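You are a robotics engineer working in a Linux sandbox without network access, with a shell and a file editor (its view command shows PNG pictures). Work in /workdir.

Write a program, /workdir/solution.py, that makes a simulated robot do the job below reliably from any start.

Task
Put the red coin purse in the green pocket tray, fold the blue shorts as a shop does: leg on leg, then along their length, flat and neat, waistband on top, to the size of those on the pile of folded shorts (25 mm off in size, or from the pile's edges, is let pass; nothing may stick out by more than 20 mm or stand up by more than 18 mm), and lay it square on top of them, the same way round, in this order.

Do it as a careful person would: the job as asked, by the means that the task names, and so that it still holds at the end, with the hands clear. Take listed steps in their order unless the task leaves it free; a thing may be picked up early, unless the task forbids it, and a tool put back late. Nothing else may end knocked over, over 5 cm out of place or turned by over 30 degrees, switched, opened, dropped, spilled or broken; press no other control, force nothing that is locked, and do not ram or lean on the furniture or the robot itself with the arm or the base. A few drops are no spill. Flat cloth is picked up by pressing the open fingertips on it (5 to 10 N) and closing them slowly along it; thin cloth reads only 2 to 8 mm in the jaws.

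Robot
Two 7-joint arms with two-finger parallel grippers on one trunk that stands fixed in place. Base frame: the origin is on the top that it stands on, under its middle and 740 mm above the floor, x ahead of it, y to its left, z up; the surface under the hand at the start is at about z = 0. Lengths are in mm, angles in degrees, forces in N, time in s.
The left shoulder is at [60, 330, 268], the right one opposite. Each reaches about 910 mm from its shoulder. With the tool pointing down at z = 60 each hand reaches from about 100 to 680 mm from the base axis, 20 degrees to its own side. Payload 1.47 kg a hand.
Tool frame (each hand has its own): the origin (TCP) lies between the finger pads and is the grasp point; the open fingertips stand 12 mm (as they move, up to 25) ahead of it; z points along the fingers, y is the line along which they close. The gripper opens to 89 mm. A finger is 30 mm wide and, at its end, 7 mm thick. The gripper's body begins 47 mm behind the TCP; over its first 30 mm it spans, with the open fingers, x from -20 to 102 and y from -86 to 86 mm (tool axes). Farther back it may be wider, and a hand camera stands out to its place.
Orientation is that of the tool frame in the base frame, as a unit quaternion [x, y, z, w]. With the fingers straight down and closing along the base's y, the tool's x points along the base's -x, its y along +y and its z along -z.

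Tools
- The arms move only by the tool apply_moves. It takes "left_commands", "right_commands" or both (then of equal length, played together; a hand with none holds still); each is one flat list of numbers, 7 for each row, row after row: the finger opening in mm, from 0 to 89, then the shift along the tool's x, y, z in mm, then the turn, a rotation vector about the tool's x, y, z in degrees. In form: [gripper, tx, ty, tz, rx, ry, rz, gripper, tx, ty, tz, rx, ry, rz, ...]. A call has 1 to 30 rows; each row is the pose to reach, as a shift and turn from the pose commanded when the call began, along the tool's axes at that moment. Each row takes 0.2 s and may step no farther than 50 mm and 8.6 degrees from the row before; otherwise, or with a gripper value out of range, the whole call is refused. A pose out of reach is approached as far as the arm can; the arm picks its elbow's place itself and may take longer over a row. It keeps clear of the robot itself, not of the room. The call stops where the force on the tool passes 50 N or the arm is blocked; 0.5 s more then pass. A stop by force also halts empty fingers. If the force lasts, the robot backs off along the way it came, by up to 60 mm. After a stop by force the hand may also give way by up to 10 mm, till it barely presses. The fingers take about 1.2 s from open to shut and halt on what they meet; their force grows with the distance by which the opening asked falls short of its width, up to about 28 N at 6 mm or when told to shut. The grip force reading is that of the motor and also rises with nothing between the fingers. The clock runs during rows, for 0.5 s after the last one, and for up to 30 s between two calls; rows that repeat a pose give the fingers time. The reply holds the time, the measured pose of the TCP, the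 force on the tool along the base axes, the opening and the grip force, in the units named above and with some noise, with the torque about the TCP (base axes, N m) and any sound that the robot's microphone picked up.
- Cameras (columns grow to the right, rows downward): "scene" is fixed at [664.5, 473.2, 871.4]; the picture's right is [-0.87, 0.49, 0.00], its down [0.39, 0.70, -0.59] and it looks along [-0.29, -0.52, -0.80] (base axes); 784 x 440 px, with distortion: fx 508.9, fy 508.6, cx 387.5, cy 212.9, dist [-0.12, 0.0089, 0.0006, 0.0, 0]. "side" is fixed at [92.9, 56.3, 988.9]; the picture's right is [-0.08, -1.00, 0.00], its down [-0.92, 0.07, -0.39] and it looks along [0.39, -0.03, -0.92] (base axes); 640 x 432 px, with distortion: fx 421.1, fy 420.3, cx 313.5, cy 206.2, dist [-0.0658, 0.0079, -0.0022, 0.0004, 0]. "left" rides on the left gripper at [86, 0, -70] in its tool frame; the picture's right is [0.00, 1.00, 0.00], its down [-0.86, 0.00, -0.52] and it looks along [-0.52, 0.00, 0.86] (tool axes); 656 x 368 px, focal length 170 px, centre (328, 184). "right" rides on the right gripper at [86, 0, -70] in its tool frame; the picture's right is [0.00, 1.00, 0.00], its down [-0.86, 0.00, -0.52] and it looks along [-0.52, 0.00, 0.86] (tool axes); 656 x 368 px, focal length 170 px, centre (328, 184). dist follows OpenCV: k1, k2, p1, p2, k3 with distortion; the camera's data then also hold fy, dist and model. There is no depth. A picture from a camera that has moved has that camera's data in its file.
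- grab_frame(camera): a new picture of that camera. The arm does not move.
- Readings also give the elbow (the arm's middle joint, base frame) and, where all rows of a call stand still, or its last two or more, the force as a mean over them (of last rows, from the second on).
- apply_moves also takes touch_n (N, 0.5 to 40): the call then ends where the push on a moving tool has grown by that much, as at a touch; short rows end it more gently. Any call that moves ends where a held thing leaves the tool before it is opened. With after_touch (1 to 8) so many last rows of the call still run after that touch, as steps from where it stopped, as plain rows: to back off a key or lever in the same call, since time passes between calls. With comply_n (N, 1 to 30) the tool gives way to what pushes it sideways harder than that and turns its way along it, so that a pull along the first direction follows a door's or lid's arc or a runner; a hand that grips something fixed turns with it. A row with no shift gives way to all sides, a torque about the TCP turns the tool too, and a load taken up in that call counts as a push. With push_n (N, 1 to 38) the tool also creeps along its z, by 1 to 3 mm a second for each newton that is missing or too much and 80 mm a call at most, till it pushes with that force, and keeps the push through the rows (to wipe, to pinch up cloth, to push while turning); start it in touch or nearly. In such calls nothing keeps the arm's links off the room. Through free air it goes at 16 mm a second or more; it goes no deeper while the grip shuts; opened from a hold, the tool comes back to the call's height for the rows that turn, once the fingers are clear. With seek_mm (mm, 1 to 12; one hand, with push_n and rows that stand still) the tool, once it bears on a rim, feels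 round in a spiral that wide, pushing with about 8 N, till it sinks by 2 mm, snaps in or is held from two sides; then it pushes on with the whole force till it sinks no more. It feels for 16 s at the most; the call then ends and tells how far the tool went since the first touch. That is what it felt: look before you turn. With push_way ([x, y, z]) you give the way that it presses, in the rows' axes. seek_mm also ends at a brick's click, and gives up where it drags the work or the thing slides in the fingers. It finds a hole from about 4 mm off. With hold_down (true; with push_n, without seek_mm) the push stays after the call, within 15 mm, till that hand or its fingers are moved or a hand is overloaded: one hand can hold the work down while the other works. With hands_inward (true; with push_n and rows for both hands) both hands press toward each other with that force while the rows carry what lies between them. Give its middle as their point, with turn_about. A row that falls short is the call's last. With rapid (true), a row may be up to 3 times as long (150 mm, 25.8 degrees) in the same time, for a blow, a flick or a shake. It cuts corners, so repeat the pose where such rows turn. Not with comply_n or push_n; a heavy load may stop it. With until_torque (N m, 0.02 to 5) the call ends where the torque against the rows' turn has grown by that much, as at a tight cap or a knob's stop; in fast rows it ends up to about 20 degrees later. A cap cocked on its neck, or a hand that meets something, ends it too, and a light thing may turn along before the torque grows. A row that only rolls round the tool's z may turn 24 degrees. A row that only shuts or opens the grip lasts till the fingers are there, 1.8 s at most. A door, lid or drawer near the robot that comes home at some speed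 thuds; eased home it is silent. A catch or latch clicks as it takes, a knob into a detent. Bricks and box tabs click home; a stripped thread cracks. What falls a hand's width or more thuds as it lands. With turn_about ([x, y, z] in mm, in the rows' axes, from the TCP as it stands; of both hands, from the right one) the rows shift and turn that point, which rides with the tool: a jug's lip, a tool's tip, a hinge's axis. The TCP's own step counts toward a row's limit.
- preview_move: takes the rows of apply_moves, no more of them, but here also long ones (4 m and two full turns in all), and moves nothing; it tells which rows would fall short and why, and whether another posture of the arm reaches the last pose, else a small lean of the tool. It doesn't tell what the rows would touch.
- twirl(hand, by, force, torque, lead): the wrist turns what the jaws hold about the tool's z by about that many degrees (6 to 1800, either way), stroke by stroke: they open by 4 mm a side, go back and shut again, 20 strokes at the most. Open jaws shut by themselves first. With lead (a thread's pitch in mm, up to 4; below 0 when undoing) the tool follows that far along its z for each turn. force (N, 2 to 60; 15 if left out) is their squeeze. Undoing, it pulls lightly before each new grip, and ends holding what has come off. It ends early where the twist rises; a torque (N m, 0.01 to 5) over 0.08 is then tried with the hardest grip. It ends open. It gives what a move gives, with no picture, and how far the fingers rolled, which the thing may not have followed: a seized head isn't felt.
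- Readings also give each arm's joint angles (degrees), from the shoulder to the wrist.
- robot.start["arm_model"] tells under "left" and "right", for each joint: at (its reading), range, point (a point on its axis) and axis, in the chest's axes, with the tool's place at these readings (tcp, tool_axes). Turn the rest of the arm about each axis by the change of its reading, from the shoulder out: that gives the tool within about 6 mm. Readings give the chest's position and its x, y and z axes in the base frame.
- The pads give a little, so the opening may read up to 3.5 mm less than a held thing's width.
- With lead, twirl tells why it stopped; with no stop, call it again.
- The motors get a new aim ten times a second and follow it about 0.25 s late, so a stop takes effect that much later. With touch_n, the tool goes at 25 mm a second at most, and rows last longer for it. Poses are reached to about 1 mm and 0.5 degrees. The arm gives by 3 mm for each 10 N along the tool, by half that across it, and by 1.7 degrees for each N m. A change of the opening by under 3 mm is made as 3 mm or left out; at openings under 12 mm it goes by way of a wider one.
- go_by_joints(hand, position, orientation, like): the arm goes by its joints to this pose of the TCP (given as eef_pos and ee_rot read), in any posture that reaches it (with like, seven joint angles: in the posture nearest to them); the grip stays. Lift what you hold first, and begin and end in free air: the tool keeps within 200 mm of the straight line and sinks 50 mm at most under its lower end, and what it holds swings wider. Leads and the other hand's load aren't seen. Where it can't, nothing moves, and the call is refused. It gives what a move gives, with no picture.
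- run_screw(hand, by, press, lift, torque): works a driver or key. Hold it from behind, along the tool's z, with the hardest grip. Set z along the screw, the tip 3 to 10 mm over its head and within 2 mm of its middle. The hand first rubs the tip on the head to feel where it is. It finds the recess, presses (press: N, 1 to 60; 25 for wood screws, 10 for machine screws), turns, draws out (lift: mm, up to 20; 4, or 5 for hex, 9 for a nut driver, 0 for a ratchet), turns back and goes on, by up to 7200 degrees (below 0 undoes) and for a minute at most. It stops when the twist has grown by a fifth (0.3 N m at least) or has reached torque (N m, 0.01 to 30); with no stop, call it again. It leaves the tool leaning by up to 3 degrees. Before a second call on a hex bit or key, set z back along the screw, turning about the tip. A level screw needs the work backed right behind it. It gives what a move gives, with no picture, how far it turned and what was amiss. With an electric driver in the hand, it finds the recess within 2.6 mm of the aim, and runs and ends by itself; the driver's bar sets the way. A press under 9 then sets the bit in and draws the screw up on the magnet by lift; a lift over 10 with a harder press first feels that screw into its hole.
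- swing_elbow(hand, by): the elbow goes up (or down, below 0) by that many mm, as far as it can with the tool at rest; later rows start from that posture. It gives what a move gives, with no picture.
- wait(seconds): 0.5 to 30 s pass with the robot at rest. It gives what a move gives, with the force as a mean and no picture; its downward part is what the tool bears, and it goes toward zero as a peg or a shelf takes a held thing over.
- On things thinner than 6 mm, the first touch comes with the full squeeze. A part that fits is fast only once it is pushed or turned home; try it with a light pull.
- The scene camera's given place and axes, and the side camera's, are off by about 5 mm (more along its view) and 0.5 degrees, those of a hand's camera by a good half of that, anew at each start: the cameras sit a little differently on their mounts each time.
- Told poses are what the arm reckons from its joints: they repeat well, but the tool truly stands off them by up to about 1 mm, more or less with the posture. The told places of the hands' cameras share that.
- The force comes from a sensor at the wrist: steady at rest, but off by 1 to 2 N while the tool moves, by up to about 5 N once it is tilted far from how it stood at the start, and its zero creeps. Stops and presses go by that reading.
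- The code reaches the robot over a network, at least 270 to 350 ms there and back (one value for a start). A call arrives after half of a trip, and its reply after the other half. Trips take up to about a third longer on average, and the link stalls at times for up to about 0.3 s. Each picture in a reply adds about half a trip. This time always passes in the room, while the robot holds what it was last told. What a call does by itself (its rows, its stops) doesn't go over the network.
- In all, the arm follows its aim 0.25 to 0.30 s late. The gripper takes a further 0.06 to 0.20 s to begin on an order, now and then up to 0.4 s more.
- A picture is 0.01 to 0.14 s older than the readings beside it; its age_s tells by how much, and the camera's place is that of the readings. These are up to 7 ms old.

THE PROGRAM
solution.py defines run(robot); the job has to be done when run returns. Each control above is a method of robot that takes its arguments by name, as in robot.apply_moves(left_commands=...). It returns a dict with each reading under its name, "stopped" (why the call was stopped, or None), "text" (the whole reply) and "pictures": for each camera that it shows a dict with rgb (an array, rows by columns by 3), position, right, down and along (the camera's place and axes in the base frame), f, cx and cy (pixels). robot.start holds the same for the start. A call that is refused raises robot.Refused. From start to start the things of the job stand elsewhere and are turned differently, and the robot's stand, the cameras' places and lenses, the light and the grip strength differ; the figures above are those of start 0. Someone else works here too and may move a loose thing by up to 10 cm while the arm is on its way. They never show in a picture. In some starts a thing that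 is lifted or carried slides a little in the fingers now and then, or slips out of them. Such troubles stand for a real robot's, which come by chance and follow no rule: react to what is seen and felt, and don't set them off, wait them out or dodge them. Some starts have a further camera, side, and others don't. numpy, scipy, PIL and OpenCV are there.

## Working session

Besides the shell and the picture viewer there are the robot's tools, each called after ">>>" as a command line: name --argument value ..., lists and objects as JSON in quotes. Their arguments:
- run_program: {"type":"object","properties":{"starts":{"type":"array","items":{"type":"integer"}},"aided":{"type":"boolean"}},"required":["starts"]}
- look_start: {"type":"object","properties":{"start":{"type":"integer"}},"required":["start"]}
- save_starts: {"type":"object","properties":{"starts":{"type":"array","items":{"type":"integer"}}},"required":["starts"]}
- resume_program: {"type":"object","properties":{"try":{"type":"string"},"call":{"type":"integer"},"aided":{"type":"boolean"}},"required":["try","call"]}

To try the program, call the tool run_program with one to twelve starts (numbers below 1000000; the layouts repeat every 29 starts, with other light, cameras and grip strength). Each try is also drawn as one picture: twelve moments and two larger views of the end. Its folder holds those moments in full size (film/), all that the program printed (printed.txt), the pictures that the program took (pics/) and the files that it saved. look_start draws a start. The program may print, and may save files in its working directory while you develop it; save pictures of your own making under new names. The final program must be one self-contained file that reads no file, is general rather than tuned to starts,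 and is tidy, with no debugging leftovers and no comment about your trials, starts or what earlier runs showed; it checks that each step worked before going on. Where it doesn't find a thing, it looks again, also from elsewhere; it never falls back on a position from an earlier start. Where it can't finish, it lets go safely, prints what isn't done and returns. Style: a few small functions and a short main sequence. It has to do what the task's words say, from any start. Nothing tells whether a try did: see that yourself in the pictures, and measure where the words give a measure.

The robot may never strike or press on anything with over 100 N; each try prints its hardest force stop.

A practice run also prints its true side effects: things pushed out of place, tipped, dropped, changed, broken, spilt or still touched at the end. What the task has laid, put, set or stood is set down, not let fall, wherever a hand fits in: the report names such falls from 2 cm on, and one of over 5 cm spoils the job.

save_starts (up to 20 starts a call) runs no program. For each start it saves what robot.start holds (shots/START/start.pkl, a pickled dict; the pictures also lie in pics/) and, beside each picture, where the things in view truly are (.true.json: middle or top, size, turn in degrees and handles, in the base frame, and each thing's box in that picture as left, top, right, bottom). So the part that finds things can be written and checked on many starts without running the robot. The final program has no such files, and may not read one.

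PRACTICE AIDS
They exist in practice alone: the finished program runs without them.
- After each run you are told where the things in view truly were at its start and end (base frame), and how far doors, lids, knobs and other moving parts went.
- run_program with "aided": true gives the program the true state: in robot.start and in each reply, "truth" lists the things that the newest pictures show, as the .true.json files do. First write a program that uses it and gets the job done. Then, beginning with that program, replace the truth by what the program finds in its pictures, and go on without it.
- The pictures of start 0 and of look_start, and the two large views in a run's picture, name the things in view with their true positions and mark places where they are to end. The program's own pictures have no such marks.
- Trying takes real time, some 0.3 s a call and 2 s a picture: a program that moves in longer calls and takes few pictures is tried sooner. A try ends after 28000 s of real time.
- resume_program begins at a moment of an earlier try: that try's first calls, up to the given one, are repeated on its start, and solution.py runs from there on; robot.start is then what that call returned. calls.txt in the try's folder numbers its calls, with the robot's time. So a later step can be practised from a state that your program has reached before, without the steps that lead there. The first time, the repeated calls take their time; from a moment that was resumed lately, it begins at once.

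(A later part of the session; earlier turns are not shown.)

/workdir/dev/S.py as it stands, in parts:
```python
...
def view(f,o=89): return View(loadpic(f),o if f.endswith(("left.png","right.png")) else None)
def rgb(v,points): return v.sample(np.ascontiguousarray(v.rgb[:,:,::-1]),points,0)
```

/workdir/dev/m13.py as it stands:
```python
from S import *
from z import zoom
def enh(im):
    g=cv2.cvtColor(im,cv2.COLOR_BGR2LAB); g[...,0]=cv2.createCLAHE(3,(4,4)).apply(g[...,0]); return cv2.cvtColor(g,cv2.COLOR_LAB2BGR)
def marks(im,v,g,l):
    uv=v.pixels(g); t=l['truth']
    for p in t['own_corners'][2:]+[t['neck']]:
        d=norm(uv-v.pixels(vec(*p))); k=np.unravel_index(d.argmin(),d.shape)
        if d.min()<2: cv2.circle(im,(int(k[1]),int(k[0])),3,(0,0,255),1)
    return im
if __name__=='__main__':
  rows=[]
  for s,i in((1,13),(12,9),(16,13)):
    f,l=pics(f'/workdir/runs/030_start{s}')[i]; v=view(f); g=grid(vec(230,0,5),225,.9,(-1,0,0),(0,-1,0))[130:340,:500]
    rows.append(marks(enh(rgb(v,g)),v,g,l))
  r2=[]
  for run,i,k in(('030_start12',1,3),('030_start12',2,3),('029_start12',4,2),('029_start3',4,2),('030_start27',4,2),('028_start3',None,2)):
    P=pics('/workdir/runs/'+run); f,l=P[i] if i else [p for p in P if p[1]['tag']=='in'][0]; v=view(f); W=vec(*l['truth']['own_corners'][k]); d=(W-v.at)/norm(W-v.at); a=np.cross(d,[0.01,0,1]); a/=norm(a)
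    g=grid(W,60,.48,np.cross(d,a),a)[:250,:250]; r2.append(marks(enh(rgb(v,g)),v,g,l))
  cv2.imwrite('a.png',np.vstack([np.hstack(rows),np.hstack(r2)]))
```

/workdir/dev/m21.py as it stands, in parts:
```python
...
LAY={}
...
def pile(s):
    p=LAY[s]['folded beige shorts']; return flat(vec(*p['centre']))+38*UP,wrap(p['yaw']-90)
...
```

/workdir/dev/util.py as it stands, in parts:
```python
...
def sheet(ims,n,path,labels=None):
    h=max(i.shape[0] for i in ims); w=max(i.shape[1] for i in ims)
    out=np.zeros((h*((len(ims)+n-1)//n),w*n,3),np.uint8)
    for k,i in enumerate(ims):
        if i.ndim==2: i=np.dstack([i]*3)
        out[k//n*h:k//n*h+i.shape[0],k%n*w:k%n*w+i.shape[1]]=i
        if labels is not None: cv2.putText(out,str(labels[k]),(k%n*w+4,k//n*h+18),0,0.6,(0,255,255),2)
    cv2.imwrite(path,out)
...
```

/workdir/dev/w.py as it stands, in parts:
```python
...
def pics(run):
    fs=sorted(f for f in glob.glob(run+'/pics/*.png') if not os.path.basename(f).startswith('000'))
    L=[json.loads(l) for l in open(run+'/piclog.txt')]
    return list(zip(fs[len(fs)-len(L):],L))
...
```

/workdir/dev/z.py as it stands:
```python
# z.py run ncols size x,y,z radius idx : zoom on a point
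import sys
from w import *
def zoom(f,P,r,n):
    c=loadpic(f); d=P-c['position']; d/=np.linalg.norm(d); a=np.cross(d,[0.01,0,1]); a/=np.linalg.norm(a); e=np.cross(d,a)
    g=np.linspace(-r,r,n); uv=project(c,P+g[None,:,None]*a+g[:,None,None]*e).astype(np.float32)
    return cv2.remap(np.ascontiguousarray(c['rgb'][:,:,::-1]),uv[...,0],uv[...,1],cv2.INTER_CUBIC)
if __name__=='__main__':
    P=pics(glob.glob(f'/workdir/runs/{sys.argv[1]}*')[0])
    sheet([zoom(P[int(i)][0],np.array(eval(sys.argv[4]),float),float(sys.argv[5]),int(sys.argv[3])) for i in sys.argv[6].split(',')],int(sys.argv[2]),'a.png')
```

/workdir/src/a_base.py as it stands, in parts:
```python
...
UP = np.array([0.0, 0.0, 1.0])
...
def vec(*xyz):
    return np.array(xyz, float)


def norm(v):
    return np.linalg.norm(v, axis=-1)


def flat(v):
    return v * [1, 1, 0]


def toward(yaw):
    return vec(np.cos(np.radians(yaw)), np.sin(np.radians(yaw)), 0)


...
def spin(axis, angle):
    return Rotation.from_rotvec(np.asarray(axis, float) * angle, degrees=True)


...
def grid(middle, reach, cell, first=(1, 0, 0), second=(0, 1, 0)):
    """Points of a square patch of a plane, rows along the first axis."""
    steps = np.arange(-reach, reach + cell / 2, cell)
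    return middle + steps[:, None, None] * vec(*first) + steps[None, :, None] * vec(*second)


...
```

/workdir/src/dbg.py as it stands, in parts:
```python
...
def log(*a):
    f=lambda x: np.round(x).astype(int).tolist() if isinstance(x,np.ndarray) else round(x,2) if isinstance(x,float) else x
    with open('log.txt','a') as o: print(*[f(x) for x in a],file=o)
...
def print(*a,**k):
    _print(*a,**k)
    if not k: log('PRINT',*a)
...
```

```bash
cd /workdir/src; cat e_band.py dbg.py xh.py x5.py ed.py; cat ../dev/g.sh; cat ../dev/m17.py
```

```text
# ---------------------------------------------------------------- leg on leg

Band = namedtuple("Band", "middle ends yaw offset")   # yaw toward the legs; offset of the top panel to the left


def lay_band(rig, rolls):
    """Lays the shorts down, hems first, so that the stretched waistband comes to lie on the free spot."""
    def spread(ahead, height, lean, half=168):
        return {hand: Pose(SPOT + vec(ahead, half * side, height), tool((lean - 110) * side, lean, rolls[hand]))
                for hand, side in SIDE.items()}

    rig.move_both([spread(250, 580, 45, 155), spread(330, 540, 50, 160)], step=35, calm=6); pic(rig,'spread','scene')
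    rig.move_both([spread(260, 330, 30), spread(40, 60, 0), spread(0, 34, 0)], step=30, calm=3)
    rig.move_both([dict.fromkeys(HANDS, Pose(grip=40)), spread(3, 40, 0, 188), spread(3, 130, 0, 188)])


def lying_band(view):
    """Measures the waistband that lies on the free spot."""
    points = grid(SPOT + 6 * UP, 330, 1)
    for outline in outlines(view.sample(view.match("blue"), points) > 0, points)[:1]:
        off = outline - SPOT
        near = outline[(off[:, 0] < 60) & (np.abs(off[:, 1] - 30) < 90)]
        if len(near) > 150:
            middle, along, _ = edge(near)
            along *= np.sign(along[1])
            inward = np.cross(along, UP)
            rim = outline[(outline - middle) @ inward < 40]
            ends = {hand: flat(rim[np.argmax(side * rim @ along - 0.7 * rim @ inward)]) for hand, side in SIDE.items()}
            half = ((rim @ along).max() + (rim @ along).min()) / 2
            middle = flat(rim[np.abs(rim @ along - half).argmin()])
            light = view.sample(view.light, grid(middle + 85 * inward + 8 * UP, 75, 1, inward, along))[50:100]
            groove = np.clip(np.minimum(light[:, :-10], light[:, 10:]) - light[:, 5:-5], 0, 0.12)
            seam = ndimage.gaussian_filter1d(groove.mean(0), 3)
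            log('SEAM',float(seam.max()*100),float(100*seam[np.abs(np.arange(141)-seam.argmax())>15].max()))
            return Band(middle, ends, heading(inward), seam.argmax() - 70)
    raise Trouble("the waistband does not lie where it was laid")


def see_band(rig, hand):
    aside = Pose(vec(380, -250 * SIDE[hand], 260), tool(40 * SIDE[hand], 30), OPEN)
    rig.move_both([{hand: Pose(SPOT + vec(-10, 25, 180), tool(-5, 8), 60), OTHER[hand]: aside}])
    return lying_band(rig.picture(hand))


def pull_seam(rig, hand, band):
    """Takes the side seam where it stands up near the band's end, and draws it out to the edge."""
    out, offset = SIDE[hand] * toward(band.yaw + 90), abs(band.offset)
    ridge = band.ends[hand] + 16 * toward(band.yaw) - min(offset, 24) * out + (TIP + 5) * UP
    rig.move(hand, Pose(ridge + 50 * UP, tool(band.yaw), 54), Pose(ridge), Pose(), Pose(grip=25), Pose(grip=SHUT))
    log('PULL',rig.opening(hand),offset,rig.pose(hand).rot.inv().apply(cloth()[2]-ridge))
    end = ridge + (2 * offset + 12) * out + 8 * UP
    rig.move(hand, Pose(ridge + 35 * UP + 10 * out), Pose(end + 25 * UP), Pose(end), Pose(grip=40), step=12)
    rig.move(hand, Pose(end + 100 * UP + 15 * out))


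def even_band(rig):
    """Pulls the waistband's layers till they lie squarely on each other."""
    hand = "left"
    for _ in range(4):
        band = see_band(rig, hand)
        if abs(band.offset) < 7:
            break
        if band.offset * SIDE[hand] < 0:
            pull_seam(rig, hand, band)
        else:
            hand = OTHER[hand]


def take_middle(rig, gap):
    """Pinches the middle of the lying waistband, which folds leg on leg when it is lifted."""
    band = see_band(rig, "right")
    log('BAND',band.middle,band.offset,band.yaw,spin(UP,-band.yaw).apply(cloth()[2:]-band.middle))
    pose = pinch_pose(band.middle + 20 * toward(band.yaw) + 14 * UP, tool(band.yaw))
    rig.move("right", Pose(pose.at + 40 * UP, pose.rot, gap), pose)
    pinch(rig, "right")
    return band


def join_ends(rig, band):
    """Lifts the waistband by its middle and takes both its ends, with their edges against the palm."""
    def fork(ahead, below):
        return Pose(top + vec(ahead, 0, -below), tool(0, 76))

    top = band.middle + vec(295, 0, 330)
    rig.move("right", Pose(band.middle + vec(60, 0, 150)), Pose(top, tool(0)), calm=4)
    rig.move("left", Pose(vec(375, 110, 230), tool(-20, 30)), fork(-140, 135)); pic(rig,'tent','left'); log('TENT',cloth()[2:]-top,rig.opening('right'))
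    rig.move("left", fork(-100, 125), fork(-45, 125), fork(-35, 160), fork(15, 165), step=20)
    rig.move("left", Pose(grip=SHUT))



# ================= development only =================
import json as _json, time as _time, traceback as _tb
_T0=_time.time(); TRUTH={}; RIG=[None]
def log(*a):
    f=lambda x: np.round(x).astype(int).tolist() if isinstance(x,np.ndarray) else round(x,2) if isinstance(x,float) else x
    with open('log.txt','a') as o: print(*[f(x) for x in a],file=o)
def cloth():
    t=TRUTH.get('blue shorts'); return np.array(t['own_corners']+[t['neck']]) if t else np.zeros((5,3))
class Spy:
    def __init__(s,r):
        s.r=r; s.start=dict(r.start); s.Refused=r.Refused; s.last=r.start; s.n=0; s.np=0; s.tag=''
        if 'arm_model' not in s.start: s.start['arm_model']=ARM_MODEL
        for t in r.start.get('truth') or []: TRUTH[t['name']]=t
    def __getattr__(s,name):
        def call(**kw):
            who=[f.name for f in _tb.extract_stack()[:-1] if f.name not in('move','move_both','<listcomp>','picture','travel','wait','pic')][-1]
            s.n+=1
            try: L=getattr(s.r,name)(**kw)
            except s.Refused as e:
                log(f'#{s.n} {who} REFUSED',str(e)[:80],kw.get('hand'),np.array(kw.get('position',[])),np.array(kw.get('like',[]))); raise
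            for t in L.get('truth') or []: TRUTH[t['name']]=t
            I=lambda v:' '.join('%.0f'%x for x in v)
            if name=='grab_frame':
                t=TRUTH.get('blue shorts')
                with open('piclog.txt','a') as f: print(_json.dumps({'cam':kw['camera'],'tag':s.tag or who,'truth':t,**{k:s.last[k] for h in HANDS for k in(h+'_eef_pos',h+'_ee_rot',h+'_opening')}}),file=f)
                log(f'#{s.n}   pic{s.np}',kw['camera'],s.tag or who,*((str(cloth().astype(int).tolist()).replace(', ',','),t['top_z']) if t else ())); s.np+=1; s.tag=''
            elif 'left_eef_pos' in L:
                s.last=L; hs=[h for h in HANDS if h+'_commands' in kw or kw.get('hand')==h]
                log(f"#{s.n} [{_time.time()-_T0:.0f}s t={L['time']:.0f}] {who}{'*' if name=='go_by_joints' else ''}",*[f"{h[0].upper()}({I(L[h+'_eef_pos'])}) o={L[h+'_opening']} F({I(L[h+'_ft_force'])}) q({I(L[h+'_joint angles'])})" for h in hs],(L['stopped'] or '')[:100])
                x=[l[:150] for l in L['text'].split('\n') if l and not l.startswith(('left_','right_','chest','time','stopped in','stops so')) and 'allow a turn' not in l]
                if x: log('      !',x)
            return L
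        return call
def pic(rig,tag,*cams):
    for c in cams:
        try: rig.robot.tag=tag; v=rig.picture(c)
        except rig.robot.Refused: v=None
    return v
def resume(robot):
    rig=Rig(robot)
    for h in HANDS: rig.grips[h]=0 if rig.opening(h)<12 else min(89,rig.opening(h))
    return rig
def variant(robot,n):
    return int(abs(robot.start['pictures']['scene']['position']).sum()*10+.5)%n
_run=run; _print=print
def print(*a,**k):
    _print(*a,**k)
    if not k: log('PRINT',*a)
def run(robot):
    try: _run(Spy(robot))
    except Exception as e: log('CRASH',_tb.format_exc()[-700:])
ARM_MODEL={'left': {'at': [60.6, -20.62, -21.25, 114.76, -7.37, 84.55, -138.79], 'range': [[-175.0, 175.0], [-116.0, 118.0], [-175.0, 175.0], [-3.0, 181.0], [-175.0, 175.0], [-95.0, 178.0], [-175.0, 175.0]], 'point': [[60.0, 330.0, 0.0], [60.0, 330.0, 0.0], [9.4, 419.9, 274.3], [48.4, 389.3, 291.5], [316.6, 167.0, 335.8], [316.6, 167.0, 335.8], [373.8, 116.8, 238.9]], 'axis': [[0.0, 0.0, -1.0], [0.8712, 0.4909, 0.0], [0.1729, -0.3068, -0.9359], [0.6454, 0.7531, -0.1277], [-0.748, 0.657, 0.0939], [0.6599, 0.7513, 0.0001], [-0.0008, 0.0006, 1.0]], 'slides': [False, False, False, False, False, False, False], 'tcp': [373.9, 116.7, 89.1], 'tool_axes': [[-1.0, 0.0015, -0.0008], [0.0015, 1.0, -0.0006], [0.0008, -0.0006, -1.0]]}, 'right': {'at': [62.43, -34.53, -24.76, 123.76, -13.71, 88.27, -137.92], 'range': [[-175.0, 175.0], [-116.0, 118.0], [-175.0, 175.0], [-3.0, 181.0], [-175.0, 175.0], [-95.0, 178.0], [-175.0, 175.0]], 'point': [[60.0, -330.0, 0.0], [60.0, -330.0, 0.0], [-16.9, -477.2, 241.4], [20.8, -452.6, 268.4], [289.0, -235.5, 333.5], [289.0, -235.5, 333.5], [345.5, -184.5, 236.5]], 'axis': [[0.0, 0.0, 1.0], [-0.8865, 0.4628, 0.0], [-0.2623, -0.5025, 0.8238], [-0.6453, 0.7261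, 0.2374], [0.7423, 0.6694, -0.0298], [-0.6697, 0.7426, 0.0005], [0.0, 0.0007, -1.0]], 'slides': [False, False, False, False, False, False, False], 'tcp': [345.5, -184.4, 86.7], 'tool_axes': [[-1.0, 0.0005, 0.0], [0.0005, 1.0, 0.0007], [0.0, 0.0007, -1.0]]}}
KEYS={0: [676, -215], 1: [295, -381], 2: [325, -497], 3: [416, -709], 4: [415, -639], 5: [639, -218], 6: [297, -616], 7: [347, -622], 8: [322, -496], 9: [264, -629], 10: [365, -608], 11: [321, -632], 12: [375, -540], 13: [437, -523], 14: [681, -211], 15: [295, -666], 16: [772, 303], 17: [262, -485], 18: [671, -210], 19: [270, -654], 20: [304, -615], 21: [380, -654], 22: [312, -611], 23: [691, -207], 24: [296, -627], 25: [425, -581], 26: [291, -549], 27: [97, -579], 28: [401, -558]}
def layout():
    c=TRUTH['blue shorts']['centre']
    return min(KEYS,key=lambda k:np.hypot(KEYS[k][0]-c[0],KEYS[k][1]-c[1]))
def held(C,A,droop,pl,pr,w=164,tw=0):
    v=toward(A+90); b=spin(toward(A),-droop).apply(v)
    Rr=spin(v,-pr)*tool(A-90,-min(90-droop,62)); Rl=spin(b,-pl)*tool(A-90,max(droop-10,0),tw)
    return {'right':Pose(C,Rr),'left':Pose(C+w*b+Rl.apply(35*UP),Rl)}
def rel(rig,tag,h,k):
    p=rig.pose(h); c=cloth(); log(tag,p.rot.inv().apply(c[k]-p.at),rig.opening(h),'CW2',int(norm(c[4]-c[2])),'CW3',int(norm(c[4]-c[3])))
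def run(robot):
    rig=Rig(robot)
    views=[View(p,rig.opening(n) if n in HANDS else None) for n,p in robot.start['pictures'].items()]
    h,sense=lift_shorts(rig,locate(views,HEAP)); o=OTHER[h]; t0=vec(*TRUTH['green pocket tray']['centre'])
    rig.travel(o,[[side_view(o,hang_pose(h,1).at-DROP*UP,a) for a in(102,120)]])
    hang(rig,h,sense)
    take_free_corner(rig,o,sense); pic(rig,'shut',o); rel(rig,'GRIP',o,2)
    lay_band(rig,{o:0,h:90+90*sense})
    gap=(44,60,80)[layout()%3]; band=take_middle(rig,gap); log('GAP',gap)
    join_ends(rig,band); pic(rig,'zip','left'); p=rig.pose('left'); log('WTOOL',p.rot.inv().apply(cloth()[2:]-p.at),rig.opening('left'))
    rig.move_both([held(vec(420,-80,480),5,30,10,10),held(vec(340,-20,590),0,10,20,20)],calm=6)
    pic(rig,'hang','scene'); log('REL',cloth()-rig.pose('right').at,'tray',vec(*TRUTH['green pocket tray']['centre'])-t0)
def sub(f,a,b):
    p='/workdir/src/'+f; s=open(p).read(); assert s.count(a)==1,(f,s.count(a),a); open(p,'w').write(s.replace(a,b))
def put(f,name,text):
    """replace the top-level def/class of that name"""
    import re
    p='/workdir/src/'+f; s=open(p).read(); m=re.search(r'^(def|class) '+name+r'\b.*?(?=^\S|\Z)',s,re.S|re.M); assert m,name
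    open(p,'w').write(s[:m.start()]+(text.strip('\n')+'\n\n\n' if text else '')+s[m.end():])
#!/bin/bash
# g.sh run pattern
for d in /workdir/runs/$1_*; do echo "== ${d##*start}"; grep -h -E "${2:-XXX}|Trouble:|Error|REFUSED|PRINT" $d/log.txt | sed -E 's/ \[[0-9]+s t=[0-9]+\]//; s/, /,/g' | cut -c1-${3:-200}; done
from S import *
import pickle
st=pickle.load(open('/workdir/shots/0/start.pkl','rb')); R=Arm(st,'right'); L=Arm(st,'left')
if __name__=='__main__':
  for P in((500,-20,730),(450,-60,725),(420,-90,725),(400,-130,725)):
    for tilt in(35,45,55,65):
        ys=range(-30,121,15); c,q=R.rate([[Pose(vec(*P),tool(y,tilt,90))] for y in ys]); print(P,tilt,' '.join(f'{min(99,k):2.0f}' for k in c),q[4].round())
    ys=range(-135,46,15); c,q=L.rate([[Pose(vec(P[0],P[1],390)-r*toward(y),tool(y,75,55)) for r in(180,80)] for y in ys]); print(' L',' '.join(f'{y}:{min(99,k):.0f}/{j:.0f}' for y,k,j in zip(ys,c,q[:,6])))
def sim(A,poses,show=True):
    c,q=A.rate([[poses[0]]]); out=[]
    for a,b in zip(poses,poses[1:]):
        worst=0
        for s in np.linspace(0,1,9)[1:]:
            p=between(a._replace(grip=0),b._replace(grip=0),s); q,c=A.solve(q,p.at[None],p.rot.as_matrix()[None]); worst=max(worst,c[0])
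        out.append(f'{worst:.0f}({q[0,3]:.0f} {q[0,4]:.0f} {q[0,5]:.0f} {q[0,6]:.0f})')
    return ' '.join(out)
```

```bash
cd /workdir/dev; ls; cat f0.py | head -120; echo ------; cat e21.py
```

```text
S.py
a.png
b.png
bv.py
corner_data.pkl
e1.py
e10.py
e11.py
e12.py
e13.py
e14.py
e15.py
e16.py
e17.py
e18.py
e19.py
e2.py
e20.py
e21.py
e22.py
e23.py
e3.py
e4.py
e5.py
e6.py
e7.py
e8.py
e9.py
f0.py
ft.py
g.sh
hv.py
kin.py
lib0.py
lie.py
m1.py
m10.py
m11.py
m12.py
m13.py
m14.py
m15.py
m16.py
m17.py
m18.py
m19.py
m2.py
m20.py
m21.py
m22.py
m23.py
m24.py
m25.py
m26.py
m27.py
m3.py
m4.py
m5.py
m6.py
m7.py
m8.py
m9.py
r.sh
st.py
t.py
t1.py
t2.py
t3.py
tips.py
tv.py
util.py
v.py
w.py
z.py
zs.py
A=-41; u=hd(A); v=hd(A+90); O=V(664,-282,38)-v*150
def at(x,z,pl,dz=0,y=0,skew=0,g=62,w=162):
    pr=min(pl,50); Rr=Rot.from_rotvec(-v*np.radians(pr))*tool(A+90,g,180); Rl=tool(A,pl,90)
    def back(p,d):
        p=np.radians(p); return -u*(d*np.sin(p)+15*(1-np.cos(p)))-UP*(10+d-d*np.cos(p))
    r=O+u*x+v*y+UP*z+back(pr,14); l=O+u*(x+skew)+v*y+UP*(z-dz)+back(pl,24)
    return (l+v*np.sqrt(w*w-((l-r)**2).sum()),Rl),(r,Rr)
def low(x,z,y=0,w=162):
    Rr=zx(hd(A+62)*.77-UP*.64,hd(A-28))
    return (O+u*(x+8)+v*(y+w)+UP*z,tool(A,60,90)),(O+u*(x+12)+v*y+UP*z,Rr)
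def way(b,*E,**kw): b.go(left=[e[0] for e in E],right=[e[1] for e in E],**kw)
def see(b): b.pic('scene'); b.pic('side')
def release(b):
    b.go(left=(None,None,22),right=(None,None,22))
    W={}
    for h in HANDS:
        p,R=b.pose(h); z=R.apply([0,0,1]); W[h]=[(p-unit(z*[1,1,0])*50,R),(p-z*60+UP*120,R)]
    b.go(**W,step=25)
def rel(b):
    c=b.corners()-O; log('      rel',[[int(p@u),int(p@v),int(p[2])] for p in c])
------
def run(robot):
    b=Bot(robot)
    P=lambda x,y,z:O+u*x+v*y+UP*z
    def look():
        b.do('right',[(b.pose('right')[0]*[1,1,0]+UP*150,None),eye(P(60,-110,170),P(20,110,0))]); b.pic('right'); see(b); rel(b)
    way(b,low(-188,32)); release(b)
    b.joints('right',*eye(P(60,-110,190),P(20,110,0))); look()
    R=tool(A+90,0)
    pinch(b,'right',P(72,130,0),R,60,70)
    p=b.pose('right')[0]
    b.do('right',[(p+UP*8,),(p+UP*8+u*52,),(p+UP*4+u*52,),(None,None,40),(p+UP*60+u*58,)],step=10); look()
    W=[]
    for x,y,a in[(112,y,0) for y in(25,50,125,150,205,230)]+[(112-k*.95,250-k*.3,107) for k in(25,50,125,150,200)]:
        W+=[(P(x,y,75),tool(A+a,0),44),(P(x,y,31),),(None,),(P(x,y,75),)]
    b.do('right',W)
    look()
```

```bash
cd /workdir/dev; cat m21.py | head -30; cat st.py; cat S.py | head -20; ls ../runs | tail -20; ls ../shots | tr '\n' ' '
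```

```text
from m17 import *
import json,glob
LAY={}
for s in range(29):
    T={}
    for f in glob.glob(f'/workdir/shots/{s}/pics/*.true.json'):
        for x in json.load(open(f))['things']: T[x['name']]=x
    LAY[s]=T
def pile(s):
    p=LAY[s]['folded beige shorts']; return flat(vec(*p['centre']))+38*UP,wrap(p['yaw']-90)
if __name__=='__main__':
  for s in range(29):
    if 'folded beige shorts' not in LAY[s] or 'green pocket tray' not in LAY[s] or s<9: continue
    P,A=pile(s); f=lambda x:str(spin(UP,-A).apply(vec(*x)-P)[:2].round().astype(int).tolist()).replace(' ','')
    print(s,P[:2].astype(int),int(A),'L',f((60,330,0)),'R',f((60,-330,0)),'tray',f(LAY[s]['green pocket tray']['centre']),vec(*LAY[s]['green pocket tray']['centre'])[:2].astype(int))
# st.py runs tags N cols : main stages
import sys
from m13 import *
exec(open('/workdir/src/e_band.py').read())
ims=[]; N=int(sys.argv[3])
for d in sorted(glob.glob(f'/workdir/runs/{sys.argv[1]}')):
    if not os.path.exists(d+'/piclog.txt'): continue
    P=pics(d); want=sys.argv[2].split(','); last={l['tag']:f for f,l in P}
    for f,l in P:
        tag=l['tag']
        if tag not in want and not (tag+'$' in want and last[tag]==f): continue
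        v=view(f); t=l['truth']; Rp,Lp=vec(*l['right_eef_pos']),vec(*l['left_eef_pos'])
        if tag=='see_band': g=grid(vec(320,40,5),250,500/N,-toward(-10),-toward(80))[:N,:N]
        elif tag.startswith('top'): a=heading(-v.axes[1]+v.axes[2]*.01); c=vec(*t['centre']) if t else flat(v.at)+50*UP; g=grid(flat(c)+50*UP,230,460/N,-toward(a),-toward(a+90))[:N,:N]
        else:
            W,r={'hang':((Rp+Lp)/2-240*UP,300),'spread':((Rp+Lp)/2-220*UP,320),'tent':(Rp-170*UP,150),'zip':(Lp,70),'cpre':(vec(*t['neck']) if t else Rp,110),'cin':(Rp,70),'cshut':(Rp,70)}.get(tag,(vec(*t['centre']) if t else Lp,250))
            e=(W-v.at)/norm(W-v.at); a=np.cross(e,[0.01,0,1]); a/=norm(a); g=grid(W,r,2*r/N,np.cross(e,a),a)[:N,:N]
        im=enh(rgb(v,g)); im=marks(im,v,g,l) if t else im
        ims.append(cv2.putText(im.copy(),d.split('start')[1]+' '+tag,(2,14),0,.45,(0,255,255),1))
sheet(ims,int(sys.argv[4]),'a.png')
import glob as _g
from w import *
for _f in sorted(_g.glob('/workdir/src/[a-h]_*.py')): exec(compile(open(_f).read(),_f,'exec'))
def view(f,o=89): return View(loadpic(f),o if f.endswith(("left.png","right.png")) else None)
def rgb(v,points): return v.sample(np.ascontiguousarray(v.rgb[:,:,::-1]),points,0)
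059_start0
059_start12
059_start16
059_start17
060_start12
061_start17
062_start12
063_start0
063_start12
063_start16
063_start17
064_start0
064_start1
064_start12
064_start16
064_start17
064_start19
064_start2
064_start20
064_start9
0 1 10 11 12 13 14 15 16 17 18 19 2 20 21 22 23 24 25 26 27 28 3 4 5 6 7 8 9 
```

View /workdir/start0/pics/000_scene.png

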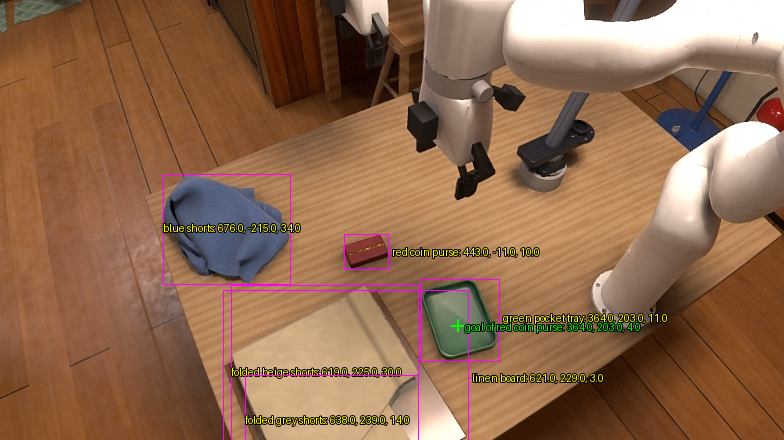

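```bash
cd /workdir/dev; cat e18.py; echo ----; cat e20.py; echo; cat > t4.py <<'E'
from m21 import *
for s in range(29):
    T=LAY[s]
    if 'folded beige shorts' not in T: print(s,'nopile',list(T)); continue
    P,A=pile(s); f=lambda x:str(spin(UP,-A).apply(vec(*x)-P)[:2].round().astype(int).tolist()).replace(' ','')
    tr=T.get('green pocket tray')
    print(s,P[:2].astype(int),int(A),'L',f((60,330,0)),'R',f((60,-330,0)),'tray',f(tr['centre']) if tr else None,vec(*tr['centre'])[:2].astype(int) if tr else None)
E
python3 t4.py; cat m13.py | head -30; cat w.py | head -30
```

```text
def run(robot):
    b=Bot(robot)
    way(b,at(-130,545,45,55,150),calm=6)
    way(b,at(-130,515,45,55,150),at(-30,410,70,40,70),at(75,300,90,25,20),step=25,calm=3); see(b); rel(b)
    way(b,at(-60,165,75),low(-185,45),step=25); see(b); rel(b)
    way(b,at(-60,300,60),at(-330,520,0,10,100),at(-330,500,-25,0,100),calm=4); see(b); rel(b)
    way(b,at(-330,540,-10,55,100),calm=6); see(b); rel(b)
    way(b,at(-130,545,45,55,150),calm=6); see(b); rel(b)
    way(b,at(-130,515,45,55,150),at(-30,410,70,40,70),at(75,300,90,25,20),step=25,calm=3)
    way(b,at(-60,165,75),low(-185,45),step=25); see(b); rel(b)
----
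def run(robot):
    b=Bot(robot)
    way(b,at(-390,500,10,55,150),calm=6)
    way(b,at(-390,477,10,55,150),at(-480,372,0,40,80),at(-570,262,0,25,40),step=25,calm=3); see(b); rel(b)
    way(b,at(-450,130,-10,0,30),at(-345,60,-25,0,30),step=25); see(b); rel(b)
    way(b,at(-500,300,0,0,60),at(-680,470,0,40,130),calm=6)
    way(b,at(-480,240,0,30,60),at(-300,60,-15,0,0),at(-250,55,-15,0,-30),step=25,calm=3); see(b); rel(b)

0 [619 225] 1 L [-557,115] R [-569,-545] tray [-255,-18] [364 203]
1 [517 -83] -46 L [-615,-42] R [-140,-500] tray [-249,36] [370 121]
2 [ 599 -144] -40 L [-718,17] R [-293,-489] tray [-248,45] [438  50]
3 [ 655 -358] -47 L [-909,34] R [-426,-416] tray [-253,-39] [ 454 -200]
4 [ 664 -282] -41 L [-857,66] R [-424,-432] tray [-241,59] [521 -79]
5 [619 233] 0 L [-559,97] R [-559,-563] tray [-249,-76] [370 157]
6 [ 582 -308] -43 L [-817,111] R [-367,-372] tray [-257,-29] [ 374 -154]
7 [ 586 -278] -45 L [-802,58] R [-335,-409] tray [-250,18] [422 -88]
8 [ 635 -178] -45 L [-766,-47] R [-299,-514] tray [-264,-47] [415 -25]
9 nopile ['red coin purse', 'din dish', 'blue shorts', 'green pocket tray']
10 [ 632 -239] -43 L [-806,26] R [-356,-457] tray [-234,-29] [ 441 -101]
11 [ 580 -292] -41 L [-801,128] R [-368,-370] tray [-252,-20] [ 377 -142]
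12 [ 666 -202] -42 L [-806,-10] R [-365,-501] tray [-242,-35] [463 -66]
13 [ 655 -219] -44 L [-809,-18] R [-351,-493] tray [-248,-8] [471 -53]
14 [617 209] 1 L [-555,131] R [-566,-529] tray [-236,-30] [382 175]
15 [ 562 -313] -45 L [-810,100] R [-343,-367] tray [-245,5] [ 392 -136]
16 [422 592] 49 L [-435,101] R [-933,-332] tray [-244,32] [238 429]
17 [ 519 -139] -42 L [-655,41] R [-213,-449] tray [-247,52] [370  65]
18 [625 218] 2 L [-561,132] R [-584,-528] tray [-253,-13] [373 196]
19 [ 571 -310] -44 L [-812,105] R [-354,-369] tray [-240,-22] [ 383 -159]
20 [ 596 -276] -47 L [-809,21] R [-326,-429] tray [-247,-69] [ 377 -142]
21 [ 653 -359] -41 L [-900,131] R [-467,-367] tray [-238,37] [ 498 -175]
22 nopile ['red coin purse', 'din dish', 'blue shorts', 'green pocket tray']
23 [617 227] 2 L [-553,122] R [-576,-537] tray [-236,-42] [383 177]
24 [ 600 -291] -42 L [-817,100] R [-375,-390] tray [-246,-10] [ 411 -134]
25 nopile ['red coin purse', 'din dish', 'blue shorts', 'green pocket tray']
26 [ 582 -220] -44 L [-758,33] R [-299,-442] tray [-240,40] [437 -25]
27 [ 502 -516] -91 L [-838,-457] R [-178,-445] tray [-254,-38] [ 468 -261]
28 [ 636 -254] -43 L [-820,34] R [-369,-448] tray [-260,42] [475 -46]
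from S import *
from z import zoom
def enh(im):
    g=cv2.cvtColor(im,cv2.COLOR_BGR2LAB); g[...,0]=cv2.createCLAHE(3,(4,4)).apply(g[...,0]); return cv2.cvtColor(g,cv2.COLOR_LAB2BGR)
def marks(im,v,g,l):
    uv=v.pixels(g); t=l['truth']
    for p in t['own_corners'][2:]+[t['neck']]:
        d=norm(uv-v.pixels(vec(*p))); k=np.unravel_index(d.argmin(),d.shape)
        if d.min()<2: cv2.circle(im,(int(k[1]),int(k[0])),3,(0,0,255),1)
    return im
if __name__=='__main__':
  rows=[]
  for s,i in((1,13),(12,9),(16,13)):
    f,l=pics(f'/workdir/runs/030_start{s}')[i]; v=view(f); g=grid(vec(230,0,5),225,.9,(-1,0,0),(0,-1,0))[130:340,:500]
    rows.append(marks(enh(rgb(v,g)),v,g,l))
  r2=[]
  for run,i,k in(('030_start12',1,3),('030_start12',2,3),('029_start12',4,2),('029_start3',4,2),('030_start27',4,2),('028_start3',None,2)):
    P=pics('/workdir/runs/'+run); f,l=P[i] if i else [p for p in P if p[1]['tag']=='in'][0]; v=view(f); W=vec(*l['truth']['own_corners'][k]); d=(W-v.at)/norm(W-v.at); a=np.cross(d,[0.01,0,1]); a/=norm(a)
    g=grid(W,60,.48,np.cross(d,a),a)[:250,:250]; r2.append(marks(enh(rgb(v,g)),v,g,l))
  cv2.imwrite('a.png',np.vstack([np.hstack(rows),np.hstack(r2)]))
#!/usr/bin/env python3
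# w.py run ncols size starts(comma or all) picidx(slice or comma or tag)  -> crops round the cloth with the true corners
import sys
from util import *
def pics(run):
    fs=sorted(f for f in glob.glob(run+'/pics/*.png') if not os.path.basename(f).startswith('000'))
    L=[json.loads(l) for l in open(run+'/piclog.txt')]
    return list(zip(fs[len(fs)-len(L):],L))
def crop(f,l,size,mark=True):
    c=loadpic(f); im=c['rgb'][:,:,::-1]; t=l['truth']; Hh,Ww=size
    if t:
        P=np.array(t['own_corners']+[t['neck']]); uv=project(c,np.array(list(P)+t['corners']+[t['centre']])); cen=np.array(t['centre'])
    else: uv=np.array([[0,0],[im.shape[1],im.shape[0]]]); cen=c['position']+c['along']*300
    d=project(c,cen+[3,0,10])-project(c,cen); a=np.degrees(np.arctan2(d[1],d[0]))+90
    a=round(a/90)*90
    q=np.clip(uv,0,[im.shape[1],im.shape[0]]); mid=(q.min(0)+q.max(0))/2; ext=np.ptp(q,axis=0)*1.1+40
    if a%180: ext=ext[::-1]
    M=cv2.getRotationMatrix2D(tuple(map(float,mid)),a,min(Ww/ext[0],Hh/ext[1])); M[:,2]+=np.array([Ww,Hh])/2-mid
    o=cv2.warpAffine(np.ascontiguousarray(im),M,(Ww,Hh),flags=cv2.INTER_CUBIC)
    o=(255*(o/255.)**.75).astype(np.uint8)
    if t and mark:
        for n,p in zip(['H0','H1','W2','W3','C'],uv@M[:,:2].T+M[:,2]):
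            if abs(p).max()<5000: p=tuple(int(v) for v in p); cv2.circle(o,p,2,(0,0,255),-1); cv2.putText(o,n,(p[0]+4,p[1]),0,.4,(0,255,0),1)
    return o
if __name__=='__main__':
    n=int(sys.argv[2]); size=tuple(map(int,sys.argv[3].split('x')))[::-1]; ims=[];lab=[]
    runs=sorted(glob.glob(f'/workdir/runs/{sys.argv[1]}_*')) if sys.argv[4]=='all' else [glob.glob(f'/workdir/runs/{sys.argv[1]}_start{s}')[0] for s in sys.argv[4].split(',')]
    for run in runs:
        P=pics(run); k=sys.argv[5]
        idx=range(len(P))[slice(*[int(v) if v else None for v in k.split(':')])] if ':' in k else [i for v in k.split(',') for i in([int(v)%len(P)] if v.lstrip('-').isdigit() else [j for j in range(len(P)) if P[j][1]['tag']==v])]
```

```bash
cd /workdir; cat src/x1.py; grep -l "PILE" runs/*/log.txt | tr '\n' ' '; cat dev/util.py | head -40
```

```text
def run(robot):
    rig=Rig(robot)
    views=[View(p,rig.opening(n) if n in HANDS else None) for n,p in robot.start['pictures'].items()]
    at={t:locate(views,t) for t in (PURSE,TRAY,HEAP,PILE)}
    at={t:search(rig,t) if p is None else p for t,p in at.items()}
    stow_purse(rig,at[PURSE],at[TRAY])
    h=min(HANDS,key=lambda h:rig.distance(h,at[PILE])); rig.park(OTHER[h])
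    try:
        b,v=inspect(rig,h,PILE,at[PILE],380); log('pile',b.at,b.size,b.yaw)
    except Trouble as t: log('pile',t)
    h=lift_shorts(rig,at[HEAP]); o=OTHER[h]; m=SIDE[h]
    p=rig.pose(h).at; out=max(0,330-rig.distance(h,p))*toward(rig.bearing(h,p))
    rig.move(h,Pose(flat(p)+out+520*UP))
    H=vec(490,70*m,745)
    rig.move(h,Pose(H,tool(-5*m,75)),calm=6)
    tip,a=present_tip(rig,o,370); log('tip',tip,a,cloth()[2])
    enclose(rig,o,tip+toward(a)*14+UP*18,a); pic(rig,'in',o)
    rig.move(o,Pose(grip=SHUT)); pic(rig,'shut',o)
    rig.move_both({o:[Pose(vec(450,-150*m,590),tool(90*m,20))],h:[Pose(vec(450,150*m,590),tool(-70*m,45))]},calm=6)
    pic(rig,'two','scene')
    H=vec(490,-70*m,745)
    rig.move_both({o:[Pose(vec(470,-150*m,690),tool(25*m,50,-100*m)),Pose(H,tool(15*m,80,-170*m))],h:[Pose(vec(450,90*m,500),tool(-50*m,60)),Pose(vec(430,-40*m,430),tool(-30*m,80))]},calm=6)
    pic(rig,'swap','scene')
    rig.move(h,Pose(grip=OPEN),Pose(vec(340,30*m,430)))
    tip=find_tip(rig,h,360); log('tip',tip,cloth()[3])
import pickle,json,numpy as np,cv2,glob,os
def project(cam,P):
    d=np.asarray(P,float)-np.asarray(cam['position'])
    z=d@np.asarray(cam['along']); zz=np.where(z>1,z,1)
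    x=d@np.asarray(cam['right'])/zz; y=d@np.asarray(cam['down'])/zz
    ok=z>1
    if cam.get('dist') is not None:
        k1,k2,p1,p2,k3=cam['dist']; r=x*x+y*y; g=1+r*(k1+r*(k2+r*k3)); ok&=r<1.6
        x,y=x*g+2*p1*x*y+p2*(r+2*x*x),y*g+p1*(r+2*y*y)+2*p2*x*y
    u=cam['cx']+cam['f']*x; v=cam['cy']+cam.get('fy',cam['f'])*y
    return np.stack([np.where(ok,u,-1e4),np.where(ok,v,-1e4)],-1)
def top(cam,z=0,x=(-400,1000),y=(-900,900),s=2.0,yaw=0,o=(0,0)):
    X,Y=np.meshgrid(np.arange(x[1],x[0],-s),np.arange(y[1],y[0],-s),indexing='ij')
    c,sn=np.cos(np.radians(yaw)),np.sin(np.radians(yaw))
    uv=project(cam,np.stack([o[0]+c*X-sn*Y,o[1]+sn*X+c*Y,X*0+z],-1)).astype(np.float32)
    return cv2.remap(np.ascontiguousarray(cam['rgb'][:,:,::-1]),uv[...,0],uv[...,1],cv2.INTER_CUBIC)
def start(s): return pickle.load(open(f'/workdir/shots/{s}/start.pkl','rb'))
def truth(s):
    T={}
    for f in glob.glob(f'/workdir/shots/{s}/pics/*.true.json'):
        for t in json.load(open(f))['things']: T[t['name']]=t
    return T
def loadpic(p):
    p=p.rsplit('.',1)[0] if p.endswith(('.png','.json','.jpg')) else p
    c=json.load(open(p+'.json'))
    for k in('position','right','down','along','dist'):
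        if k in c: c[k]=np.array(c[k])
    c['rgb']=cv2.imread(p+'.png' if os.path.exists(p+'.png') else p+'.jpg')[:,:,::-1].copy(); return c
def sheet(ims,n,path,labels=None):
    h=max(i.shape[0] for i in ims); w=max(i.shape[1] for i in ims)
    out=np.zeros((h*((len(ims)+n-1)//n),w*n,3),np.uint8)
    for k,i in enumerate(ims):
        if i.ndim==2: i=np.dstack([i]*3)
        out[k//n*h:k//n*h+i.shape[0],k%n*w:k%n*w+i.shape[1]]=i
        if labels is not None: cv2.putText(out,str(labels[k]),(k%n*w+4,k//n*h+18),0,0.6,(0,255,255),2)
    cv2.imwrite(path,out)
def ray(c,uv):
    x=(uv[0]-c['cx'])/c['f']; y=(uv[1]-c['cy'])/c.get('fy',c['f'])
    if c.get('dist') is not None:
        x,y=cv2.undistortPoints(np.array([[[x,y]]],float),np.eye(3),np.array(c['dist']))[0,0]
```

```bash
cd /workdir; grep -H "^pile" runs/*/log.txt | cut -c1-110; cat > dev/p1.py <<'E'
from m21 import *
from m13 import enh
import sys
ims=[]
for d in sorted(glob.glob('/workdir/runs/0*_start*')):
    if not os.path.exists(d+'/log.txt') or '\npile' not in open(d+'/log.txt').read(): continue
    s=int(d.split('start')[1])
    if 'folded beige shorts' not in LAY[s%29]: continue
    P,A=pile(s%29)
    vs=[(f,view(f)) for f,l in pics(d) if l['tag']=='look']
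    f,v=min(vs,key=lambda x:norm(flat(x[1].at-P)))
    g=grid(P,230,1.5,-toward(A),-toward(A+90))
    ims.append(cv2.putText(rgb(v,g).copy(),d[-12:],(2,14),0,.45,(0,255,255),1)); print(f[14:])
sheet(ims[:12],4,'a.png')
E
cd dev; python3 p1.py
```

```text
runs/027_start0/log.txt:pile [620, 221, 38] [302, 279] 90.0
runs/027_start1/log.txt:pile [513, -87, 38] [304, 278] 41.92
runs/027_start12/log.txt:pile the pile could not be measured
runs/027_start16/log.txt:pile [430, 584, 38] [305, 281] 136.39
runs/027_start17/log.txt:pile [513, -139, 38] [306, 281] 45.0
runs/027_start18/log.txt:pile [624, 216, 38] [301, 280] 91.94
runs/027_start2/log.txt:pile the pile could not be measured
runs/027_start20/log.txt:pile [587, -277, 38] [305, 279] 41.66
runs/027_start27/log.txt:pile [498, -510, 38] [307, 282] 177.38
runs/027_start3/log.txt:pile [649, -361, 38] [306, 282] 41.63
runs/027_start6/log.txt:pile [576, -306, 38] [310, 281] 45.0
runs/027_start9/log.txt:pile [541, -329, 38] [323, 304] 41.19
027_start0/pics/150_left.png
027_start1/pics/027_right.png
027_start12/pics/035_right.png
027_start16/pics/045_left.png
027_start17/pics/027_right.png
027_start18/pics/026_left.png
027_start2/pics/041_right.png
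027_start20/pics/026_right.png
027_start27/pics/026_right.png
027_start3/pics/043_right.png
027_start6/pics/026_right.png
```

View /workdir/dev/a.png

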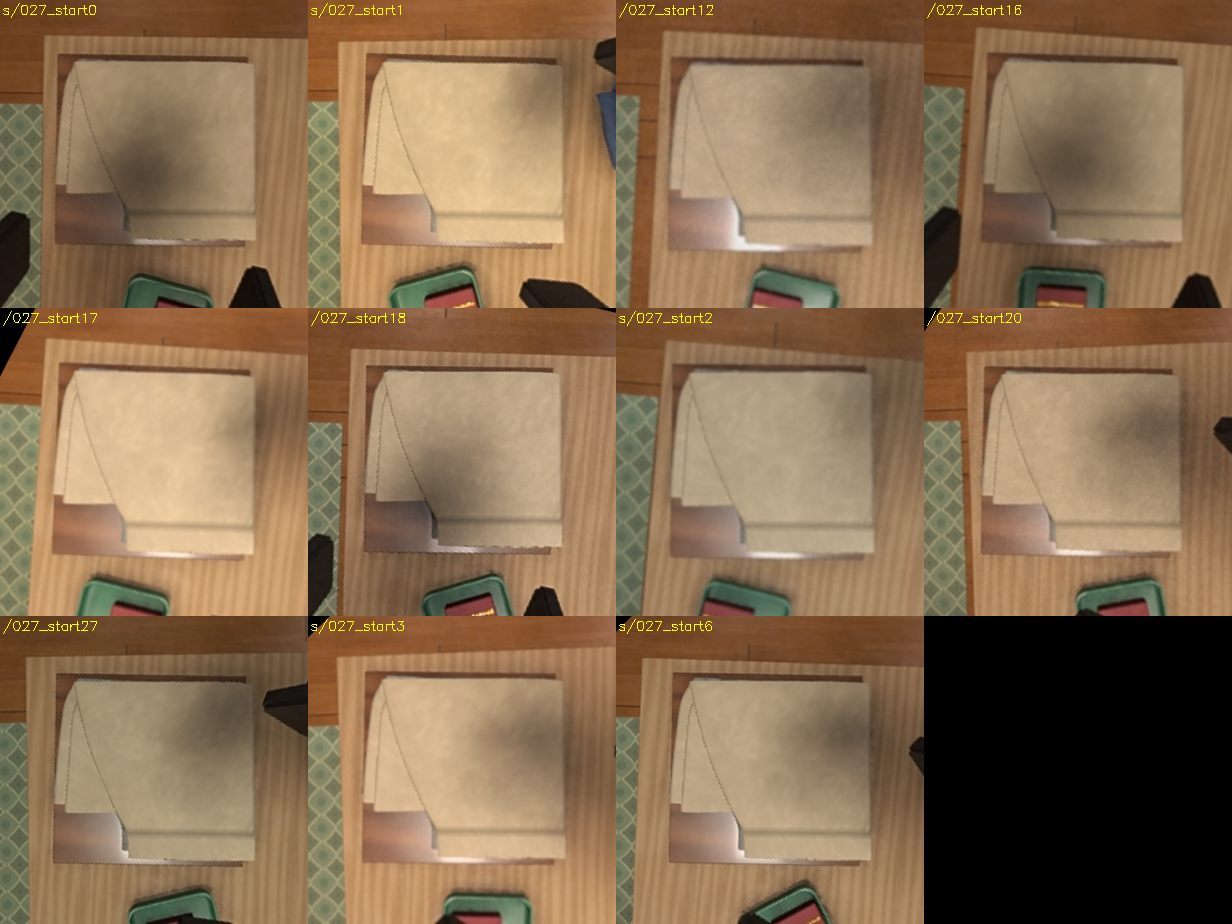

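```bash
cd /workdir; for d in runs/02[0-6]*; do echo $d $(ls $d/pics | wc -l) $(grep -c rel $d/log.txt 2>/dev/null); done | tail -12; grep -h "rel" runs/024*/log.txt | tail -8;  grep -h "rel" runs/025*/log.txt | tail -8
```

```text
runs/020_start4 26 6
runs/021_start4 16 0
runs/022_start4 14 3
runs/023_start4 20 3
runs/024_start4 2 0
runs/025_start4 26 0
runs/026_start4 26 6
```

```bash
cd /workdir; for r in 020 022 023 026; do echo $r; grep -h "rel" runs/${r}_start4/log.txt; done; cat > dev/p2.py <<'E'
from m21 import *
from m13 import enh,marks
import sys
ims=[]
for d in sorted(glob.glob('/workdir/runs/02[23]_start4')):
    P,A=pile(4)
    for f,l in pics(d):
        if l['cam']=='scene': continue
        v=view(f); g=grid(P+15*UP,230,1.5,-toward(A),-toward(A+90))
        ims.append(cv2.putText(enh(rgb(v,g)).copy(),d[-10:]+l['cam']+str(l['truth'] and l['truth']['top_z']),(2,14),0,.45,(0,255,255),1))
sheet(ims[:12],4,'a.png')
E
cd dev; python3 p2.py
```

```text
020
      rel [[-139, 297, -30], [-86, 269, -29], [18, 167, 244], [21, 188, 240], [57, 39, 290]]
      rel [[-139, 300, -30], [-86, 269, -29], [-190, 154, 54], [-189, 174, 50], [-180, 19, 36]]
      rel [[-350, 334, 8], [-289, 306, -1], [-285, 240, 477], [-288, 260, 476], [-302, 109, 492]]
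      rel [[-324, 315, 1], [-264, 292, -3], [-287, 240, 476], [-291, 261, 475], [-306, 111, 500]]
      rel [[-144, 309, 15], [-90, 293, 20], [-162, 295, 485], [-163, 316, 482], [-146, 170, 535]]
      rel [[-126, 304, -30], [-87, 275, -27], [-188, 153, 54], [-188, 175, 50], [-180, 19, 36]]
022
      rel [[-431, 329, -30], [-369, 304, -31], [-537, 206, 276], [-540, 228, 272], [-532, 75, 304]]
      rel [[-439, 328, -30], [-375, 305, -31], [-526, 203, 261], [-530, 226, 257], [-532, 76, 304]]
      rel [[-694, 343, -37], [-606, 294, -34], [-524, 228, 268], [-527, 250, 264], [-530, 97, 294]]
023
      rel [[-139, 301, -30], [-86, 269, -29], [-198, 151, 2], [-190, 171, -11], [-182, 23, -30]]
      rel [[-104, 304, -31], [-78, 278, -10], [-141, 154, 33], [-150, 173, 6], [-142, 21, 11]]
      rel [[-104, 304, -31], [-78, 278, -10], [-143, 155, 31], [-150, 173, 5], [-142, 21, 12]]
026
      rel [[-104, 304, -31], [-78, 278, -10], [-144, 155, 31], [-150, 173, 5], [-143, 21, 11]]
      rel [[-106, 307, -30], [-79, 279, -11], [-161, 197, 11], [-146, 182, -11], [-152, 43, 16]]
      rel [[-106, 307, -30], [-79, 279, -11], [-161, 197, 11], [-146, 182, -11], [-152, 43, 16]]
      rel [[-106, 307, -30], [-79, 279, -11], [-161, 197, 11], [-146, 182, -11], [-152, 43, 16]]
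      rel [[-109, 307, -30], [-79, 279, -13], [-167, 195, 1], [-148, 181, -18], [-157, 43, 12]]
      rel [[-109, 307, -30], [-79, 279, -13], [-167, 195, 1], [-148, 181, -18], [-157, 43, 12]]
```

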